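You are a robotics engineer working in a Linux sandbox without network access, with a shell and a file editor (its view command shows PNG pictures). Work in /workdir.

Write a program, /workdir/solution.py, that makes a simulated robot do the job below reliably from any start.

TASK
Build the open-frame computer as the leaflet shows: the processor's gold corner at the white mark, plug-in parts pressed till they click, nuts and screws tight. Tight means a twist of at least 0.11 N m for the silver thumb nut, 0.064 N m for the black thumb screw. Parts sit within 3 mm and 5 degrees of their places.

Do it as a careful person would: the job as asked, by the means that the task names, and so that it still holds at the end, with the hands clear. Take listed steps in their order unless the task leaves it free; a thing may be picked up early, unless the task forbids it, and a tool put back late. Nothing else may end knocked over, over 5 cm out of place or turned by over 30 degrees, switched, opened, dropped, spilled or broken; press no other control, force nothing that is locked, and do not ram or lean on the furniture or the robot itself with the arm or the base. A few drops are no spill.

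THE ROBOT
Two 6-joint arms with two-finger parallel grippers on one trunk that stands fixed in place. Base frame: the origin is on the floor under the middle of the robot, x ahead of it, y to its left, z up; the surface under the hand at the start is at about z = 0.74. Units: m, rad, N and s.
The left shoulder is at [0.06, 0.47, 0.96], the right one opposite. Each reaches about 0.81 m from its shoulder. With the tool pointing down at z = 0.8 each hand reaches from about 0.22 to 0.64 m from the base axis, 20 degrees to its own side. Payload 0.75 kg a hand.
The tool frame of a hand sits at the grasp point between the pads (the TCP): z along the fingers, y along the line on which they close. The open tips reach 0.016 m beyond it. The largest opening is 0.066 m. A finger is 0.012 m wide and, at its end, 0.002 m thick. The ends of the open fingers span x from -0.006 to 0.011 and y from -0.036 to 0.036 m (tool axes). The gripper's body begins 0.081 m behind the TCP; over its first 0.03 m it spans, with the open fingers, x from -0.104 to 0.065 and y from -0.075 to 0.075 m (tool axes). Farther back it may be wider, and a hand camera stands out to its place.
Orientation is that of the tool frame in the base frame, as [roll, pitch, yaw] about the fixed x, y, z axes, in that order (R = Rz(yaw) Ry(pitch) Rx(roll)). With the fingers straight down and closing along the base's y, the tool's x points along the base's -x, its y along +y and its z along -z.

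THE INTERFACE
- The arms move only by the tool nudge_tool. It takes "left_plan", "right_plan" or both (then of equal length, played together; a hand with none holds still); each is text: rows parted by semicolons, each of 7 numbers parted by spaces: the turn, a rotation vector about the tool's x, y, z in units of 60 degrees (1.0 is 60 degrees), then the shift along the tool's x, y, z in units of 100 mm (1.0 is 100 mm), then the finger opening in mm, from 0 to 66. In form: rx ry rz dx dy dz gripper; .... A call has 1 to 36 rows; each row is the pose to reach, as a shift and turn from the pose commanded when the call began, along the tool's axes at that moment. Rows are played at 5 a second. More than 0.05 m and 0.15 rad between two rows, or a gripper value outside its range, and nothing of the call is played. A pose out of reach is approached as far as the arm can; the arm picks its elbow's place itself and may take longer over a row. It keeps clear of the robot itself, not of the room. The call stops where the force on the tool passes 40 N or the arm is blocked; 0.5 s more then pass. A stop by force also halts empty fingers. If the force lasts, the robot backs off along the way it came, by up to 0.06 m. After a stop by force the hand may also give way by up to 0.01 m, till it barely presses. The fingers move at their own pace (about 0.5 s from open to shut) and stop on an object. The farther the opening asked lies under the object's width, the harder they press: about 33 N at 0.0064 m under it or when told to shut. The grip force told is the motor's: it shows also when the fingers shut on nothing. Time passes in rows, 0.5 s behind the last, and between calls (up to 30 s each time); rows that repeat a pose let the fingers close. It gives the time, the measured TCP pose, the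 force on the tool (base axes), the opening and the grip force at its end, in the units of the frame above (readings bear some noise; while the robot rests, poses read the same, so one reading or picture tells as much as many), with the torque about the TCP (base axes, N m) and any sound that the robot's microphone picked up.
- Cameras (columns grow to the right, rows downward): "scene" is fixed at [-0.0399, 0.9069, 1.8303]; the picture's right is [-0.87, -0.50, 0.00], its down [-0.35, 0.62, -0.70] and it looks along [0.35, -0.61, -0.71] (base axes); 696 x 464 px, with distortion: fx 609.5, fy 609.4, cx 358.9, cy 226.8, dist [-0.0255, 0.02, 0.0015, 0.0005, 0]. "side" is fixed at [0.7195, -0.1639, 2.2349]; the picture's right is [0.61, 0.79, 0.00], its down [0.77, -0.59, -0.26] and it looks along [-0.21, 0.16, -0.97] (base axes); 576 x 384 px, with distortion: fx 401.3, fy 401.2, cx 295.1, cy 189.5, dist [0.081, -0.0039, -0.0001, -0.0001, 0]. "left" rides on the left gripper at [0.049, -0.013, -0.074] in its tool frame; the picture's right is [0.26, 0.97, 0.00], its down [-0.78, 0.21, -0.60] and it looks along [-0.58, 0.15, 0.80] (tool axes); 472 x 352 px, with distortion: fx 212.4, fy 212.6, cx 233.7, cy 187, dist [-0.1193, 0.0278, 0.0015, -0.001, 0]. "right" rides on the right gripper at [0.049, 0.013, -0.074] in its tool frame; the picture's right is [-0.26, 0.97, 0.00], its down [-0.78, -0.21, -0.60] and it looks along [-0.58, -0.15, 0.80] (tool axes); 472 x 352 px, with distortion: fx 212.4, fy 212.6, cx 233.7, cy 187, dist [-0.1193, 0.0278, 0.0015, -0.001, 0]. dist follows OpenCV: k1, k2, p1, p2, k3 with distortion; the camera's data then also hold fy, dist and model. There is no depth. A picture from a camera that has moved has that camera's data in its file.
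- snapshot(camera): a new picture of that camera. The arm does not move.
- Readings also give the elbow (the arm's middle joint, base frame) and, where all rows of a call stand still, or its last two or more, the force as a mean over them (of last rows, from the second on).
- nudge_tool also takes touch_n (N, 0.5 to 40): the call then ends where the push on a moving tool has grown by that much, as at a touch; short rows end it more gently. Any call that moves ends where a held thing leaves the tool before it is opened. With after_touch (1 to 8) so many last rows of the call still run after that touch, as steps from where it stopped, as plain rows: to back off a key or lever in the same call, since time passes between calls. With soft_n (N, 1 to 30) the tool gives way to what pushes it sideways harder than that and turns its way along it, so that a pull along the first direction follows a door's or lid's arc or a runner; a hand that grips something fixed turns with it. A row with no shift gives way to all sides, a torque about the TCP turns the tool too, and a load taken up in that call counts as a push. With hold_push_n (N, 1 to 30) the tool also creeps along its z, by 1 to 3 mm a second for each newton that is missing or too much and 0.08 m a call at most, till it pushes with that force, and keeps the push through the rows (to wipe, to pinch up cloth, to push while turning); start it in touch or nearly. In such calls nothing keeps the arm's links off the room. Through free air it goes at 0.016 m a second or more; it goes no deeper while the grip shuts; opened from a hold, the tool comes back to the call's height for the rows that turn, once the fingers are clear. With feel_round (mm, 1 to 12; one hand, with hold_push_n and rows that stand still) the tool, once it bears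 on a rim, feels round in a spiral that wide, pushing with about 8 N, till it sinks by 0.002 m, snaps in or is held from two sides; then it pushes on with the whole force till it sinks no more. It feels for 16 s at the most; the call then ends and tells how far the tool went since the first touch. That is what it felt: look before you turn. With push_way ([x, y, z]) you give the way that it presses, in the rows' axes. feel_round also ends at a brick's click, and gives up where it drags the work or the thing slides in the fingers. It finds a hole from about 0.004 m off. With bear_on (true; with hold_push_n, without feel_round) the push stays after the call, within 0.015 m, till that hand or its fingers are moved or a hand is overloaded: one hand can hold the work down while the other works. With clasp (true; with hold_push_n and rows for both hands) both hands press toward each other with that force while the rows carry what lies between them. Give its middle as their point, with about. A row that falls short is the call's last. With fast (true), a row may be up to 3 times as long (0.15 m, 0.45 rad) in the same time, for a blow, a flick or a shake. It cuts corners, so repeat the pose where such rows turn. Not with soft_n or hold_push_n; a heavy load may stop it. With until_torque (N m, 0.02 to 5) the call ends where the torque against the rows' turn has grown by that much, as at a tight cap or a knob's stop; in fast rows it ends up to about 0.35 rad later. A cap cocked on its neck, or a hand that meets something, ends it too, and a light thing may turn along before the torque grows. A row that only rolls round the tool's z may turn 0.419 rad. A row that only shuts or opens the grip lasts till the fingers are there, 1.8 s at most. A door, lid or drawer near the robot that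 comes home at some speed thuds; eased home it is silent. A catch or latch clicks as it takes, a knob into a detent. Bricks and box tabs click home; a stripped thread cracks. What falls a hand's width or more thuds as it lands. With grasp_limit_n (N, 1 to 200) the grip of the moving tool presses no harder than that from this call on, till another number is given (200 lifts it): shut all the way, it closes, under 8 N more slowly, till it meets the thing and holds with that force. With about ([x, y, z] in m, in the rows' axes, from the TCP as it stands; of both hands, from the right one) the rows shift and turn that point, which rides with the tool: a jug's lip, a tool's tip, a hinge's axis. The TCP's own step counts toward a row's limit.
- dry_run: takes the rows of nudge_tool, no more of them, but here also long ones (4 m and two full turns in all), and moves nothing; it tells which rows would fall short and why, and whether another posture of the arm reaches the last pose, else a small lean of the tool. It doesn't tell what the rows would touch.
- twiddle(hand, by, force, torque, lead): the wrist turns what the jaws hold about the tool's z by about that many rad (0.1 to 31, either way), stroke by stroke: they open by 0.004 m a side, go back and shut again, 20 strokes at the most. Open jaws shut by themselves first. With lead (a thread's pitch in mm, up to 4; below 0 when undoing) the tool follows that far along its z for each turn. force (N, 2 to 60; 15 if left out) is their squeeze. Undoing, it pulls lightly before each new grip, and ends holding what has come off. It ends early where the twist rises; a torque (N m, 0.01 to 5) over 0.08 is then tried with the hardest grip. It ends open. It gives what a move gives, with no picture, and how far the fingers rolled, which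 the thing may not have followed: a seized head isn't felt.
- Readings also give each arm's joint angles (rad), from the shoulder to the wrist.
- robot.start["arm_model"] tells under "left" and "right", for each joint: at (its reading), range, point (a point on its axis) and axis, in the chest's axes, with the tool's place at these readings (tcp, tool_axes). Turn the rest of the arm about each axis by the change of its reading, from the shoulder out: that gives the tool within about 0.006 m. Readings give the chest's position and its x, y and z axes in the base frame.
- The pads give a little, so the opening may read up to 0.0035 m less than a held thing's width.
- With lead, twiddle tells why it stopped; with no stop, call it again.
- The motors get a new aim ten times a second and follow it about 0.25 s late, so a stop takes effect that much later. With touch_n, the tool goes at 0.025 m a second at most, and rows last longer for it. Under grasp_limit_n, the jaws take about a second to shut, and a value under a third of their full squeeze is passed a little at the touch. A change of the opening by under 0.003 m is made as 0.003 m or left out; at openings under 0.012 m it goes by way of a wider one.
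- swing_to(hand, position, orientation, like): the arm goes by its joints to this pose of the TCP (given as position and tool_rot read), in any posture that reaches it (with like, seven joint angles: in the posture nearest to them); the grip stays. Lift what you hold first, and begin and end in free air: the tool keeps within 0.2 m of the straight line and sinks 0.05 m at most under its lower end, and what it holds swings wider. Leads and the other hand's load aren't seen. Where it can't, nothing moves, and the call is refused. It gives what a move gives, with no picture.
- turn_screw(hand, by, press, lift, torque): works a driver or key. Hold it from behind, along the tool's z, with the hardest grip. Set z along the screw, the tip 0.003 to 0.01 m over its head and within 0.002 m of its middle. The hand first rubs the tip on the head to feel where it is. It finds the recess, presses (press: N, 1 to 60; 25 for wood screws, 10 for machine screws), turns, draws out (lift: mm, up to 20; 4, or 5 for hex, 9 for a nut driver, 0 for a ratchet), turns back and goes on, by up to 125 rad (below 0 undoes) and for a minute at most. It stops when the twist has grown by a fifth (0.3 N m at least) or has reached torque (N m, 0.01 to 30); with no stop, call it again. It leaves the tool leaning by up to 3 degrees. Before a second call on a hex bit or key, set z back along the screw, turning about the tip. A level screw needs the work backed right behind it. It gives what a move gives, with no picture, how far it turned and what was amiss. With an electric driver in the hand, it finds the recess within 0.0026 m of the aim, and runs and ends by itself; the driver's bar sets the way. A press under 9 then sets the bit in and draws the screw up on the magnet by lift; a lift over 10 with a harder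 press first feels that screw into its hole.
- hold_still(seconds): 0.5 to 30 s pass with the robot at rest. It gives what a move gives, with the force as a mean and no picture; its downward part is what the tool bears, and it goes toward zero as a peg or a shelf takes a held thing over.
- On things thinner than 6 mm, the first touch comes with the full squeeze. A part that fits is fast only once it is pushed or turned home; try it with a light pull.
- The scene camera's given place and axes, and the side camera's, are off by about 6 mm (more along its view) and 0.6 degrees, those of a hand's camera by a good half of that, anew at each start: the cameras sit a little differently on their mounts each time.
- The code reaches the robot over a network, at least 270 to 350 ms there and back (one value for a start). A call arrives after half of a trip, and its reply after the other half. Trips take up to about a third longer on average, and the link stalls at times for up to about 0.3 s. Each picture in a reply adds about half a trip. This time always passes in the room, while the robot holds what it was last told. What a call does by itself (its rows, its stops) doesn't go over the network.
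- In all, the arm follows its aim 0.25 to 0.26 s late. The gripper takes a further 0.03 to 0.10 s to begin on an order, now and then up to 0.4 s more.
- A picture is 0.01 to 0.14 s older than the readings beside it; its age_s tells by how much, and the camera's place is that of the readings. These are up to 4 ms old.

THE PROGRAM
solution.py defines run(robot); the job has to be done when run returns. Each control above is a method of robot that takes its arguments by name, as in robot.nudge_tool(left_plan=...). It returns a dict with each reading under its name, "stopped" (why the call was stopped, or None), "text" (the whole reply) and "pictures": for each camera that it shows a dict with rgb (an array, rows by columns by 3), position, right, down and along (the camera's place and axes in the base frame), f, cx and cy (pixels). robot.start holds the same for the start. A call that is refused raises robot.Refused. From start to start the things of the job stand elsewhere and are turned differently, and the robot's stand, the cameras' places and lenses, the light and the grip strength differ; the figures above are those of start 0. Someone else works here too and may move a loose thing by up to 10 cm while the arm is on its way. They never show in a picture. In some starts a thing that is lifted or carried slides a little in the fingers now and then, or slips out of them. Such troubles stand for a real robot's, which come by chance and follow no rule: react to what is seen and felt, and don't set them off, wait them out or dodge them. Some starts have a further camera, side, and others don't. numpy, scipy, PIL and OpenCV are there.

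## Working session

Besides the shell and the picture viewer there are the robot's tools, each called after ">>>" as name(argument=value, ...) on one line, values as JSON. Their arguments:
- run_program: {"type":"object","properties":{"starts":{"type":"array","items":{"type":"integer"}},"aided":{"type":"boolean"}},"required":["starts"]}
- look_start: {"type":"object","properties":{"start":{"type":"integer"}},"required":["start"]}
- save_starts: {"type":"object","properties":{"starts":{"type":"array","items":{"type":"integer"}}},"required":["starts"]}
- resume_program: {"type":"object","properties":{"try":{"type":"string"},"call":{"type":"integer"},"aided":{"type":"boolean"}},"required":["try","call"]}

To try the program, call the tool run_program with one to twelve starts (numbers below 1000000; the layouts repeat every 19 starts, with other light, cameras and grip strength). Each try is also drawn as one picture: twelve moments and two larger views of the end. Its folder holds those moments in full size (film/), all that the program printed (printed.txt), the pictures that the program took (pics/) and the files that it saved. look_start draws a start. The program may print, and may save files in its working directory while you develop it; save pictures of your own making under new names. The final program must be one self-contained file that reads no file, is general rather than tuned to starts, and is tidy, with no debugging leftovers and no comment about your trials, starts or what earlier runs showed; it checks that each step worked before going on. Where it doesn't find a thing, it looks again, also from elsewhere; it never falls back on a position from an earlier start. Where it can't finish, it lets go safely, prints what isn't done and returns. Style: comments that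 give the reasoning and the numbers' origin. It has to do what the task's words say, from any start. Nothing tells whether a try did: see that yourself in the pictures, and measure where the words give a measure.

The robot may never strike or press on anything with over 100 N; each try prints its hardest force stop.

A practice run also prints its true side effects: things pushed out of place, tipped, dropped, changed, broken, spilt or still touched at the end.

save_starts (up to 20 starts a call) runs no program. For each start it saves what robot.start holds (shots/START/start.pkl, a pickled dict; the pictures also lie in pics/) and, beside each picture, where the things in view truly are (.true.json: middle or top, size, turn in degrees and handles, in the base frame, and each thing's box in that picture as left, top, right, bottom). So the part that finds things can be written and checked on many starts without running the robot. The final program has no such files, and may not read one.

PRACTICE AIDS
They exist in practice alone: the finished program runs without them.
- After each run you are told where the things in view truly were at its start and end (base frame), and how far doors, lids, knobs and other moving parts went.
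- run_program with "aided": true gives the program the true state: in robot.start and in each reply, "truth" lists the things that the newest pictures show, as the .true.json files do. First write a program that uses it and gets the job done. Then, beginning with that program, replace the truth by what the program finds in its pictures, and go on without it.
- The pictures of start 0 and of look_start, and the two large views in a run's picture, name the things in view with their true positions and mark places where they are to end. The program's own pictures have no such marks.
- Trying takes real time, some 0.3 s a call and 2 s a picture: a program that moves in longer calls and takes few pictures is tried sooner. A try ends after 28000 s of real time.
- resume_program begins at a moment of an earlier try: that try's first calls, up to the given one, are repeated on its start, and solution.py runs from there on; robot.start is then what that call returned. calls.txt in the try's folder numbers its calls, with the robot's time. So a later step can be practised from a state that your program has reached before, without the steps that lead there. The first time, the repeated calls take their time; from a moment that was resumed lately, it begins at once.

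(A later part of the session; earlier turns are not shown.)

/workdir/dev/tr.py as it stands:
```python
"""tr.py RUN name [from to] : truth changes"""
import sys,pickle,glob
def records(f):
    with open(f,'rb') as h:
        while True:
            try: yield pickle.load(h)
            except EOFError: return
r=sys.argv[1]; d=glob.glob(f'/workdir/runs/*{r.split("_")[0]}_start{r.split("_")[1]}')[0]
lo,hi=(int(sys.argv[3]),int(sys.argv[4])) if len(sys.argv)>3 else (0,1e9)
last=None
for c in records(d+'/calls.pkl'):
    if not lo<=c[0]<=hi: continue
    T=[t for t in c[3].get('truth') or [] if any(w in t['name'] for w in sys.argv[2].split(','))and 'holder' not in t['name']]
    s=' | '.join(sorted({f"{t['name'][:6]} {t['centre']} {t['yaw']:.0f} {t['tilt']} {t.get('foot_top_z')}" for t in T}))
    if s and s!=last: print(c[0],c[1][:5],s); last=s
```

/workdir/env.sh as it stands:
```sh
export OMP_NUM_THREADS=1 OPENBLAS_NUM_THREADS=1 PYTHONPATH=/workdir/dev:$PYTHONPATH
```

```bash
cd /workdir; sed -n 76,249p src/i_small.py; sed -n '/^class View/,/^class Fit/p' src/d_vision.py | grep -A1 "def \|^class " | grep -v "^--" | cut -c1-170
```

```text
    def ground(self):
        """The map of heights, without pins and the like."""
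        return cv2.medianBlur(self.heights(), 5)

    def marks(self, kind, evidence, region, count):
        """Places where the ground differs from the ground round it: darker for a screw, brighter or in hue for a nut."""
        step = 1.5 * MM
        xy = np.stack(np.meshgrid(*(np.arange(a, b, step) for a, b in zip(*region))), -1)
        height, heat, sights = self.ground()[MAP.cells(xy)], 0, 0.5
        for e in evidence:
            pixels, depth = e.view.project(np.dstack([xy, TABLE + height]))
            image = cv2.remap(e.image, np.float32(pixels), None, cv2.INTER_LINEAR)
            sight = e.view.inside(pixels) & (depth > 0.04) & (depth < e.view.lookup(e.depth, pixels) + 5 * MM)
            odd, plain = np.zeros(height.shape), np.zeros(height.shape)
            for level in (0, 6, 17.5):  # the table, a tray, and the screws' block or the board
                flat = weight = cv2.erode(np.uint8(sight & (np.abs(height / MM - level) < 2)), np.ones((3, 3)))
                for _ in range(2):
                    off = image - blurred(image * weight[..., None], 10) / (blurred(weight, 10)[..., None] + 1e-6)
                    weight = flat * np.exp(-(off ** 2).sum(-1) / 0.1)
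                sign = (np.maximum(off[..., 0], 0) + 1.5 * np.linalg.norm(off[..., 1:], axis=-1) - 0.08 if kind == 'nut'
                        else -off[..., 0] - 0.15)
                odd, plain = odd + flat * np.clip(sign, 0, 0.45), plain + flat
            spot = blurred(odd, 3.3) / np.maximum(blurred(plain, 3.3), 0.5) - 0.8 * blurred(odd, 10) / np.maximum(blurred(plain, 10), 0.3)
            # The part's middle is some 7 mm up, so it shows against the ground behind it.
            behind = np.float32((xy + (xy - e.T[:2, 3]) * 7 * MM / (e.T[2, 3] - TABLE) - xy[0, 0]) / step)
            seen = cv2.remap(np.minimum(2 * blurred(plain, 3.3), 1), behind, None, cv2.INTER_LINEAR)
            heat, sights = heat + cv2.remap(spot, behind, None, cv2.INTER_LINEAR) * seen, sights + seen
        heat = np.float32(heat / sights)
        peaks = (heat >= cv2.dilate(heat, np.ones((11, 11)))) & (heat > 0.01)
        return np.dstack([xy, TABLE + height + 7 * MM])[peaks][np.argsort(-heat[peaks])[:count]]

    def ranking(self, kind, matches, place, turns):
        """For each turn the best score and pose within 7 mm of a place, resting on the ground; the best first."""
        part, xy, ground = PARTS[kind], square(10).reshape(-1, 2) * 0.7 * MM + place[:2], self.ground()
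        levels = np.concatenate([spread_by(ground, np.ones((3, 3)))[MAP.cells(xy)] for spread_by in (cv2.erode, cv2.dilate)])
        points = part.shape.points - part.centre
        thick, ranked = np.linalg.norm(points[:, :2], axis=1) > 3 * MM, []
        for k, R in enumerate(turns):
            # A screw's stem may reach down into a hole.
            places = np.c_[np.r_[xy, xy], TABLE + np.maximum(levels - (points[thick] @ R[2]).min(), -(points @ R[2]).min())]
            scores = np.mean([match.at(k, places) for match in matches], 0) - 0.04 * (R[2, 2] < -0.9)
            ranked.append(Spot(scores.max(), kind, pose(R, places[scores.argmax()] - R @ part.centre), places[scores.argmax()]))
        return sorted(ranked, key=lambda spot: -spot.score)

    def best_lie(self, kind, evidence, place, step):
        turns = lies(kind, step)
        return self.ranking(kind, [Match(kind, e, place, turns) for e in evidence], place, turns)[0]

    def loose_small(self):
        return [thing for thing in self.things.values() if thing.kind in ('nut', 'screw') and not (thing.base or thing.arm)]

    def inspect(self, thing, place):
        """Looks closely at a place, from above and then from the sides, until one way of lying clearly wins."""
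        for each in self.loose_small():
            each.found &= each is not thing and norm(each.centre - place) > 14 * MM
        turns, evidence, matches = lies(thing.kind, 12), [], []
        for margin in (np.inf, 0.2, 0.12, 0.06, 0):
            views = [e.view for e in evidence]
            evidence += self.evidence([self.look(place, 0.125, (60, 45, 75) if views else (85, 75, 60), place[None], views)])
            matches.append(Match(thing.kind, evidence[-1], place, turns))
            best, *others = self.ranking(thing.kind, matches, place, turns)
            place, rival = best.place, next(spot for spot in others if spot.T[:3, 2] @ best.T[:3, 2] < 0.8)
            self.note('inspect', thing.name, best.score, rival.score, place * 1e3, best.T[:3, 2])
            if best.score < self.SMALL_GOOD - 0.1 * (not views):
                return False
            if best.score - rival.score >= margin:
                break
        other = self.best_lie('screw' if thing.kind == 'nut' else 'nut', evidence[:3], place, 20)
        self.note('as other', other.score)
        if other.score > best.score:
            return False
        about = lever(best.T[:3, 3] - place)
        doubt = about @ spread(np.array([2, 2, 1]), np.array([3, 3, 6])) @ about.T
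        return self.adopt(thing, self.weigh(thing, evidence, best.T, doubt, lying=False), -np.inf)

    def sweep(self, region):
        """Views from 0.19 m that cover a region between them."""
        counts = np.ceil((region[1] - region[0]) / (0.18, 0.13)).astype(int)
        views = []
        for cell in np.ndindex(*counts):
            with contextlib.suppress(Trouble):
                place = np.r_[region[0] + (region[1] - region[0]) * (cell + np.array(0.5)) / counts, TABLE + 6 * MM]
                views.append(self.look(place, 0.19, (80, 65), earlier=views[-1:]))
        return views

    def spot_small(self, region):
        """The likely places of the loose nuts and screws in a region. They are put there roughly, to keep the fingers off them."""
        views, loose, spots = self.sweep(region), self.loose_small(), []
        for thing in loose:
            thing.found &= not within(region, thing.centre)
        evidence = self.evidence(views)
        for kind in sorted({thing.kind for thing in loose}):
            for place in self.marks(kind, evidence, region, 8 if kind == 'nut' else 5):
                sights = [e for e in evidence if e.at(place[None], np.zeros(1, int))[2][0]]
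                if sights:
                    spots.append(self.best_lie(kind, sorted(sights, key=lambda e: norm(e.T[:3, 3] - place))[:2], place, 45))
        spots.sort(key=lambda spot: -spot.score)
        self.note('marks', *[f'{spot.kind[0]}{spot.score:.2f}@{spot.place[0]*1e3:.0f},{spot.place[1]*1e3:.0f}' for spot in spots[:9]])
        for spot, thing in itertools.product(spots, loose):
            vacant = all(norm(each.centre - spot.place) > 14 * MM for each in loose if each.found)
            if thing.kind == spot.kind and spot.score > self.SMALL_GOOD and vacant and not thing.found:
                self.put(thing, spot.T, spread(3, 10))
        return spots

    def seek_small(self, thing, region):
        for spot in [spot for spot in self.spot_small(region) if spot.kind == thing.kind and spot.score > 0.08][:4]:
            if self.inspect(thing, spot.place):
                return
        thing.found = False
        raise Trouble(f'the {thing.kind} was not found')

    def home_region(self, thing):
        """Round the holder that a part belongs to, as far as it may have tumbled."""
        holder, local = HOLDERS.get(thing.name, ('right tray', at(-135, 0, 0)))
        return region_round((self.things[holder].T @ local)[:3, 3], (0.2, 0.2) if thing.name in HOLDERS else (0.085, 0.19))

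    def find(self, thing):
        """Seeks a thing round where it last was, then where it belongs, then farther and farther afield."""
        last, home = thing.centre, self.home_region(thing)
        regions = [home, region_round(np.mean(home, 0), (0.22, 0.3))]
        if last[2] > TABLE:
            regions.insert(int(thing.part.round and within(home, last)), region_round(last, (0.13, 0.13)))
            regions.append(region_round(last, (0.25, 0.3)))
        for region in regions:
            with contextlib.suppress(Trouble):
                return self.seek_small(thing, region) if thing.part.round else self.seek(thing, region)
        raise Trouble(f'the {thing.kind} was not found')

    def confirm(self, thing, view):
        """Makes sure that a view shows a thing where it is believed to be."""
        if thing.part.round:
            thing.found = False
            match = Match(thing.kind, self.evidence([view])[0], thing.centre, [thing.T[:3, :3]])
            quality = match.at(0, thing.centre + np.insert(square(3).reshape(-1, 2), 2, 0, axis=1) * MM).max()
            thing.found = quality > 0.12
            if thing.found:
                self.track(thing, view)
        else:
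            quality = self.track(thing, view, 0.25).quality
            thing.found = quality > 0.25
        self.note('confirm', thing.name, quality)
        if not thing.found:
            raise Trouble(f'the {thing.kind} is not where it was')

    def survey(self):
        """Looks over the bench from above the tallest thing, and finds everything on it."""
        views = {arm: [self.view(arm, self.link.start['pictures'][arm.side])] for arm in self.arms}
        for arm in self.arms:
            self.track_fingers(views[arm][0])
            views[arm].append(self.look(np.array([0.41, 0.06 * arm.sign, TABLE]), 0.36, (70, 60), arms=[arm]))
            self.track_fingers(views[arm][1])
            if arm.side == 'left':
                self.find_fixed('frame', ((0.25, -0.25), (0.6, 0.25)), views[arm], 0.5)
            middle = self.things['frame'].centre[:2]
            for shift, distance, elevations in (((0, 0.31), 0.36, (80, 70)), ((0.17, 0.33), 0.34, (65, 55))):
                views[arm].append(self.look(np.r_[middle + shift * np.array([1, arm.sign]), TABLE], distance, elevations, arms=[arm]))
            beside = middle + [0, 0.31 * arm.sign]
            self.find_fixed(arm.side + ' tray', (beside - 0.15, beside + 0.15), views[arm], 0.42)
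            evidence = self.evidence(views[arm][1:])
            for name, (holder, _) in HOLDERS.items():
                if holder == arm.side + ' tray':
                    self.adopt(self.things[name], self.weigh(self.things[name], evidence, *self.in_holder(self.things[name])), 0.22)
        left, right = self.arms
        for name, region, arm, least in (('leaflet', ((0.6, -0.5), (0.9, 0.1)), right, 0.8), ('cloth', ((0.6, -0.1), (0.95, 0.5)), left, 0.2)):
            with contextlib.suppress(Trouble):
                self.find_fixed(name, region, views[arm][:], least)
        for thing in sorted(self.things.values(), key=lambda thing: -thing.part.shape.radius):
            if thing.name in HOLDERS and not thing.found:
                with contextlib.suppress(Trouble):
                    self.seek(thing, self.home_region(thing), views[self.arms[HOLDERS[thing.name][0] == 'right tray']])
        self.map_clutter(views[left][1:] + views[right][1:])
        self.floor = TABLE
        self.spot_small(self.home_region(self.things['nut 1']))
class View:
    """A picture without its lens distortion. T is the camera's pose, scene the (shape, pose) pairs in it."""
    def __init__(self, picture):
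        height, width = picture['rgb'].shape[:2]
    def project(self, points):
        """Pixels and depths of points given in the base frame."""
    def rays(self, pixels):
        """Directions in the base frame, one unit of depth long."""
    def lookup(self, plane, pixels):
        u, v = (np.clip(np.rint(pixels[..., a]), 0, self.size[a] - 1).astype(int) for a in (0, 1))
    def inside(self, pixels):
        return self.lookup(self.valid, pixels) & (pixels >= 0).all(-1) & (pixels < self.size).all(-1)
    def cast(self, pixels, scene):
        """What the scene shows at these pixels: depth, index of the thing (-1: none), material, normal."""
def shaded(material, normal):
    """Expected colours: the light comes from above, so upright faces are about a third darker."""
class Edges:
    """The visible edge points of one thing, each with how well the picture fits at offsets across it."""
    def __init__(self, view, name, T, step, most=700):
        shape = view.scene[name][0]
    def match(self, view, along, expected):
        """Correlates the expected change of colour across each edge with the picture's, at every offset."""
        def matched(channels):
            pattern = wanted[..., channels]
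    def score(self, changes):
        """The summed fit after each of many changes of the pose."""
    def targets(self, offsets, width):
        """For points at these offsets: the offset of the edge that each belongs to, and how sure that is."""
class Fit:
```

```bash
cd /workdir; . ./env.sh; python3 dev/tr.py 22_113 nut 0 250| cut -c1-150 | head -30;  cut -c1-170 runs/022_start113/log.txt | grep -v "fits\|looked\|refit\|seek\|settle\| ring " | awk '/STEP socket/{p=1} /STEP nut 2/{p=0} p' | head -32; grep -o "[a-z ]*nut[^;]*" runs/022_start113/printed.txt | head -3
```

```text
1 nudge silver [0.236, -0.12, 0.749] 3 90 [0.736, 0.761] | silver [0.239, -0.177, 0.753] 43 0 [0.746, 0.76]
184 nudge silver [0.19, -0.115, 0.749] -11 90 [0.738, 0.76] | silver [0.239, -0.177, 0.753] 43 0 [0.746, 0.76]
194 nudge silver [0.19, -0.115, 0.749] -11 90 [0.738, 0.76] | silver [0.239, -0.178, 0.754] 47 2 [0.746, 0.761]
195 nudge silver [0.19, -0.115, 0.749] -11 90 [0.738, 0.76] | silver [0.24, -0.177, 0.774] 47 1 [0.766, 0.781]
197 nudge silver [0.19, -0.115, 0.749] -11 90 [0.738, 0.76] | silver [0.305, -0.007, 0.811] -62 2 [0.803, 0.818]
198 nudge silver [0.19, -0.115, 0.749] -11 90 [0.738, 0.76] | silver [0.305, -0.007, 0.811] -62 2 [0.804, 0.818]
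201 nudge silver [0.19, -0.115, 0.749] -11 90 [0.738, 0.76] | silver [0.306, -0.007, 0.793] -63 2 [0.785, 0.8]
203 nudge silver [0.19, -0.115, 0.749] -11 90 [0.738, 0.76] | silver [0.304, -0.007, 0.786] -63 2 [0.778, 0.793]
205 nudge silver [0.19, -0.115, 0.749] -11 90 [0.738, 0.76] | silver [0.304, -0.007, 0.786] -62 3 [0.778, 0.794]
207 nudge silver [0.19, -0.115, 0.749] -11 90 [0.738, 0.76] | silver [0.305, -0.006, 0.781] -61 0 [0.774, 0.788]
213 nudge silver [0.19, -0.115, 0.749] -11 90 [0.738, 0.76] | silver [0.305, -0.006, 0.781] -60 0 [0.774, 0.788]
214 nudge silver [0.19, -0.115, 0.749] -11 90 [0.738, 0.76] | silver [0.305, -0.007, 0.781] -60 0 [0.774, 0.788]
232 nudge silver [0.19, -0.115, 0.749] -11 90 [0.738, 0.76] | silver [0.305, -0.007, 0.781] -59 0 [0.774, 0.788]
234 nudge silver [0.19, -0.115, 0.749] -11 90 [0.738, 0.76] | silver [0.305, -0.006, 0.781] -31 0 [0.774, 0.788]
237 nudge silver [0.19, -0.115, 0.749] -11 90 [0.738, 0.76] | silver [0.305, -0.006, 0.781] -30 0 [0.774, 0.788]
238 nudge silver [0.19, -0.115, 0.749] -11 90 [0.738, 0.76] | silver [0.305, -0.006, 0.781] -29 0 [0.774, 0.788]
239 nudge silver [0.19, -0.115, 0.749] -11 90 [0.738, 0.76] | silver [0.305, -0.006, 0.78] 2 0 [0.773, 0.787]
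242 nudge silver [0.19, -0.115, 0.749] -11 90 [0.738, 0.76] | silver [0.305, -0.006, 0.78] 3 0 [0.773, 0.787]
243 nudge silver [0.19, -0.115, 0.749] -11 90 [0.738, 0.76] | silver [0.305, -0.006, 0.779] 37 0 [0.772, 0.786]
246 nudge silver [0.19, -0.115, 0.749] -11 90 [0.738, 0.76] | silver [0.305, -0.006, 0.779] 39 0 [0.772, 0.786]
247 nudge silver [0.19, -0.115, 0.749] -11 90 [0.738, 0.76] | silver [0.305, -0.006, 0.779] 72 0 [0.772, 0.786]
250 nudge silver [0.19, -0.115, 0.749] -11 90 [0.738, 0.76] | silver [0.305, -0.006, 0.779] 73 0 [0.772, 0.786]
146 345 STEP socket frame
146 345 LEG socket frame right 1.32 True [0.001 -0.129 -0.992] [-0 0.13 -0.991] [0.308 0.038 0.764] [-0 0 1] True
149 356 confirm socket frame 0.475
154 365 shut 53.1 54
156 367 lifted 53.1 [-0.3 -0.2 1.3 0.2 -1.5 -0.1]
161 384 over [-0.1 -1.7 37.9] 0.242 [-2.4 -5.3 -2.2] 53.1
164 388 hover [-0.6 0.2 20.8] 0.741 [1.4 3.3 -0.6] 53.1
165 393 down [-0.9 -1.2 7.4] 0.515 [2.3 5.4 0.5] 53.1
167 393 seen [-0.8 -1 7.1] 0.139 [2.3 5.4 0.5] 53.1
168 398 slid [-0.816 -0.382 -0.854] 0.329 [1.7 4 5.9] 53.1
170 398 home? [-0.787 -0.83 -0.616] 0.287 [1.7 4 5.9] 53.1
175 405 let go [-0.292 -0.78 0.158] 0.597
175 405    truth red socket frame 405 [0.304 0.037 0.767] 90 0 [0.764 0.77]
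175 405    truth red socket frame 405 [0.304 0.037 0.767] 90 0 [0.764 0.77]
176 408 MARK socket frame
176 408 TOOK socket frame 62.9 real 781
176 408 STEP nut 1
183 428 marks s0.63@235,-302 n0.50@244,-176 s0.47@250,-184 s0.43@309,-241 s0.42@265,-347 s0.41@232,-260 n0.29@229,-257 n0.20@241,-126 n0.05@232,-282
185 435 inspect nut 1 1.21 0.85 [243.7 -175.6 753.6] [0 0 1]
187 440 inspect nut 1 0.918 0.595 [243.7 -175.6 753.6] [0 0 1]
187 440 as other 0.344
187 440 LEG nut 1 right 0.734 True [-0.075 -0.087 -0.993] [-0.066 0.114 -0.991] [0.308 -0.006 0.776] [0.001 -0 1] True
189 446 confirm nut 1 1.23
194 456 shut 16.3 17.4
196 458 lifted 16.3 [0.5 -0.1 0.5 -0 1.6 -0]
200 470 over [-0.2 0 34.6] 1.48 [-1.8 -3.5 -1.4] 16.3
206 480 hover [-1 0.4 9.7] 0.206 [6.4 10.6 -2.8] 16.3
207 484 down [0.1 0.7 5.3] 0.174 [2.9 5.6 2.2] 16
209 484 seen [-0.3 1.5 5.5] 2.96 [2.9 5.6 2.2] 16
210 489 slid [-0.1 1.3 5.3] 0.273 [1.8 3.5 3.5] 16
212 489 home? [-0.3 1.7 5.5] 2.45 [1.8 3.5 3.5] 16
217 497 let go [-0.3 0.6 3.5] 2.95
nut 2: the nut was not found
nut 2: the nut was not found
nut 2: the nut was not found
```

```bash
cd /workdir; wc -l src/*; cat src/f_arm.py
```

```text
   295 src/a_geom.py
    16 src/b_mat.py
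   216 src/c_parts.py
   356 src/d_vision.py
    61 src/e_filter.py
   191 src/f_arm.py
    88 src/g_bench.py
   202 src/h_moves.py
   202 src/i_find.py
   249 src/i_small.py
   319 src/j_hand.py
   365 src/k_build.py
    15 src/z_run.txt
  2575 total


# ----------------------------------------------------------------------------------------------
# An arm: its kinematics, where its hand truly is, and how to make its soft joints go somewhere.
# ----------------------------------------------------------------------------------------------

class Trouble(Exception):
    """A step did not work."""


class Stopped(Trouble):
    """A move ended early."""


class Link:
    """Passes calls on to the robot. It keeps track of the catches heard to take (1) or let go (-1), and of parts that slip out."""

    def __init__(self, robot):
        self.robot, self.start, self.catches, self.slips = robot, robot.start, [], 0

    def call(self, control, **arguments):
        try:
            reply = getattr(self.robot, control)(**arguments)
        except self.robot.Refused as refusal:
            raise Trouble(f'the robot refused a move: {refusal}') from refusal
        self.catches += [-1 if sound == 'pop' else 1 for sound in re.findall('snap|click|pop', str(reply.get('heard')))]
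        self.slips += 'left the tool' in str(reply.get('stopped'))
        return reply

    def clicked(self, since):
        return self.catches[since:][-1:] == [1]


class Arm:
    # From robot.start['arm_model']: the upper arm is 0.3 m long with a 0.0595 m crank, the forearm
    # 0.3 m, and the TCP lies 0.2 m beyond the wrist. The joints are waist, shoulder, elbow, forearm
    # roll, wrist bend and wrist roll.
    UPPER, CRANK, FORE, HAND = np.hypot(0.0595, 0.3), np.arctan2(0.0595, 0.3), 0.3, 0.2
    OPEN = 66 * MM
    # Their ranges, less a margin; the elbow and the wrist are also kept from going straight.
    LOW = np.array([-1.9, -1.7, 0.5, -2.95, 0.25, -2.95])
    HIGH = np.array([1.9, 1.15, 2.9, 2.95, 2.1, 2.95])
    # Measured on the joints (rad): how far each gives for 1 N m, and the half width of its friction.
    # The signs let the joints' shares of a wobble largely cancel at the hand.
    GIVE = np.array([9, 7, 9, 25, 22, 55]) * 1e-3
    FRICTION = np.array([8, 18, -18, -10, 10, -10]) * 1e-3
    # Fitted to the rest positions across the workspace: each joint's sag for the upper arm, forearm and hand.
    SAG = np.array([[0, 52, 0, 0, 0, 0], [0, 43, 37, 0, 0, 0], [0, 3, 4, 8.5, 6.7, 0]]) * 1e-3

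    def __init__(self, link, side, belief):
        self.link, self.side, self.belief = link, side, belief
        self.sign = 1 if side == 'left' else -1
        self.shoulder = np.array([0.06, 0.47 * self.sign, 0.96])
        self.held, self.grasp, self.slips, self.reply = None, 0, 0, link.start
        self.q = self.ik(self.reading())
        self.width, self.opening = link.start[side + '_width'], self.OPEN
        # The readings are off mainly by a steady angle at each joint; the rest changes with the posture.
        self.offsets = belief.new(np.zeros(6), np.diag((np.array([1.2, 1.2, 1.2, 2.5, 1.8, 2.5]) * DEG) ** 2))
        self.rest = belief.new(np.zeros(6), REST)
        self.mount = belief.new(inv(self.reading()) @ camera_pose(link.start['pictures'][side]), spread(3, 0.4))
        self.command = self.fk(self.q - self.sag(self.q))

    def links(self, q):
        """For joint angles: the turns of the waist, the forearm, the rolled forearm and the tool; the elbow, the wrist."""
        q = np.moveaxis(q, -1, 0)
        waist = spin(2, q[0])
        fore = waist @ spin(1, q[1] + q[2])
        rolled = fore @ spin(2, q[3])
        elbow = self.shoulder + (waist @ spin(1, q[1] + self.CRANK))[..., 2] * self.UPPER
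        return waist, fore, rolled, rolled @ spin(1, q[4]) @ spin(2, q[5]), elbow, elbow + fore[..., 2] * self.FORE

    def fk(self, q):
        *_, tool, _, wrist = self.links(q)
        return pose(tool, wrist + tool[..., 2] * self.HAND)

    def ik(self, T):
        """The elbow-up posture; a pose out of reach gets a straight elbow, which is outside LOW."""
        w = T[..., :3, 3] - T[..., :3, 2] * self.HAND - self.shoulder
        bend = np.arccos(np.clip(((w ** 2).sum(-1) - self.UPPER ** 2 - self.FORE ** 2) / (2 * self.UPPER * self.FORE), -1, 1))
        heading = np.arctan2(w[..., 1], w[..., 0])
        lean = (np.arctan2(np.hypot(w[..., 0], w[..., 1]), w[..., 2])
                - np.arctan2(self.FORE * np.sin(bend), self.UPPER + self.FORE * np.cos(bend)))
        M = (spin(2, heading) @ spin(1, lean + bend)).swapaxes(-1, -2) @ T[..., :3, :3]
        return np.stack([heading, lean - self.CRANK, bend + self.CRANK, np.arctan2(M[..., 1, 2], M[..., 0, 2]),
                         np.arccos(np.clip(M[..., 2, 2], -1, 1)), np.arctan2(M[..., 2, 1], -M[..., 2, 0])], -1)

    def jacobian(self, q):
        waist, fore, rolled, tool, elbow, wrist = self.links(q)
        axes = np.array([Z, waist[:, 1], waist[:, 1], fore[:, 2], rolled[:, 1], tool[:, 2]])
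        levers = wrist + tool[:, 2] * self.HAND - [self.shoulder, self.shoulder, elbow, wrist, wrist, wrist]
        return np.vstack([np.cross(axes, levers).T, axes.T])

    def leeway(self, q):
        return np.minimum(q - self.LOW, self.HIGH - q).min(-1)

    def reading(self):
        return pose(Rotation.from_euler('xyz', self.reply[self.side + '_tool_rot']).as_matrix(),
                    self.reply[self.side + '_position'])

    def hand_at(self, q):
        """Where the hand truly is when the joints read q."""
        return changed(self.fk(q + self.offsets.value), self.rest.value)

    def joints_for(self, hand):
        return self.ik(changed(hand, -self.rest.value)) - self.offsets.value

    @property
    def hand(self):
        return self.hand_at(self.q)

    @property
    def tip(self):
        return apply(self.hand, TIP)

    def errors(self, q):
        """How the hand's true pose depends on the filter's errors."""
        return self.jacobian(q) @ self.offsets.J + self.rest.J

    def carried(self, estimate, q):
        """The same for something that rides with the hand."""
        R = self.hand_at(q)[:3, :3]
        return lever(R @ estimate.value[:3, 3]) @ self.errors(q) + both(R) @ estimate.J

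    def take(self, reply):
        """Takes in new readings. The unsteady part of the error is a new one after some 0.15 m or 0.6 rad."""
        before, self.reply = self.fk(self.q), reply
        self.q, self.width = self.ik(self.reading()), reply[self.side + '_width']
        step = change(before, self.reading())
        kept = np.exp(-norm(step[:3]) / 0.15 - norm(step[3:]) / 0.6)
        self.belief.redefine(self.rest, self.rest.value * kept, self.rest.J * kept, REST * (1 - kept ** 2))
        if self.held:
            self.belief.loosen(self.held.estimate, spread(0.5, 0.7) * (1 - kept))

    def sag(self, q):
        """How far the joints rest beyond their command, under the weight of the arm and of what it holds."""
        *_, tool, elbow, wrist = self.links(q)
        J = self.jacobian(q)
        moments = np.cross([elbow - self.shoulder, wrist - elbow, tool[:, 2]], -Z) @ J[3:]
        sag = (self.SAG * moments).sum(0)
        if self.held:
            weight = -Z * 9.81 * self.held.part.mass
            arm = tool @ apply(self.held.estimate.value, self.held.part.centre)
            sag += self.GIVE * (J.T @ np.r_[weight, np.cross(arm, weight)])
        return sag

    def wobbling(self, rows, size, fade=6):
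        """The rows with a wobble that fades out after them. It shakes each joint to the middle of its friction."""
        sizes = np.r_[np.ones(len(rows)), 1 - np.arange(1, fade + 1) / fade] * size
        return [*rows, *[rows[-1]] * fade] + self.FRICTION * (sizes * (-1) ** np.arange(len(sizes)))[:, None]

    def resync(self, share=1.0):
        """After a wobble in free air the joints rest at their command plus the sag, which tells what the command is."""
        self.command = changed(self.command, share * change(self.command, self.fk(self.q - self.sag(self.q))))

    def play(self, joints, opening=None, **options):
        """Sends commanded joint angles as rows, 36 to a call."""
        self.opening = self.opening if opening is None else opening
        poses = [self.command]
        for T in self.fk(np.array(joints)):
            back = change(T, poses[-1])
            count = 1 + int(max(norm(back[:3]) / 0.049, norm(back[3:]) / 0.148))  # the longest row allowed
            poses += list(changed(T, np.arange(count)[::-1, None] / count * back))
        poses = np.array(poses[1:])
        for first in range(0, len(poses), 36):
            steps = inv(self.command) @ poses[first:first + 36]
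            self.send(turn_of(steps[:, :3, :3]), steps[:, :3, 3], **options)

    def roll(self, angle, opening, step=0.41, **options):
        """Brings the fingers to an opening, then turns the wrist alone, by up to step in a row."""
        self.opening = opening
        turns = np.linspace(0, angle, int(abs(angle) / step) + 2)[:, None] * Z
        self.send(turns, 0 * turns, **options)

    def send(self, turns, shifts, **options):
        rows = np.c_[turns / (60 * DEG), shifts / 0.1, [round(self.opening / MM, 2)] * len(turns)]
        plan = '; '.join(' '.join(f'{number:.6f}' for number in row) for row in rows)
        self.take(self.link.call('nudge_tool', **{self.side + '_plan': plan}, **options))
        self.command = self.command @ pose(turn(turns[-1]), shifts[-1])
        if self.reply['stopped']:
            self.command = self.reading()
            raise Stopped(self.reply['stopped'])
        if self.held and self.opening <= self.grasp and not self.holds():
            raise Trouble(f'the {self.held.kind} has slipped out')

    def holds(self):
        """Whether the fingers are still on what they took. For something as thin as a tab, the opening does not tell."""
        return self.width > self.grasp - 3.5 * MM if self.grasp > 4 * MM else self.slips == self.link.slips

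    def hover(self):
        """Asks for just the pose that the arm is in, so that it pushes on nothing."""
        self.play([self.q - self.sag(self.q)])
```

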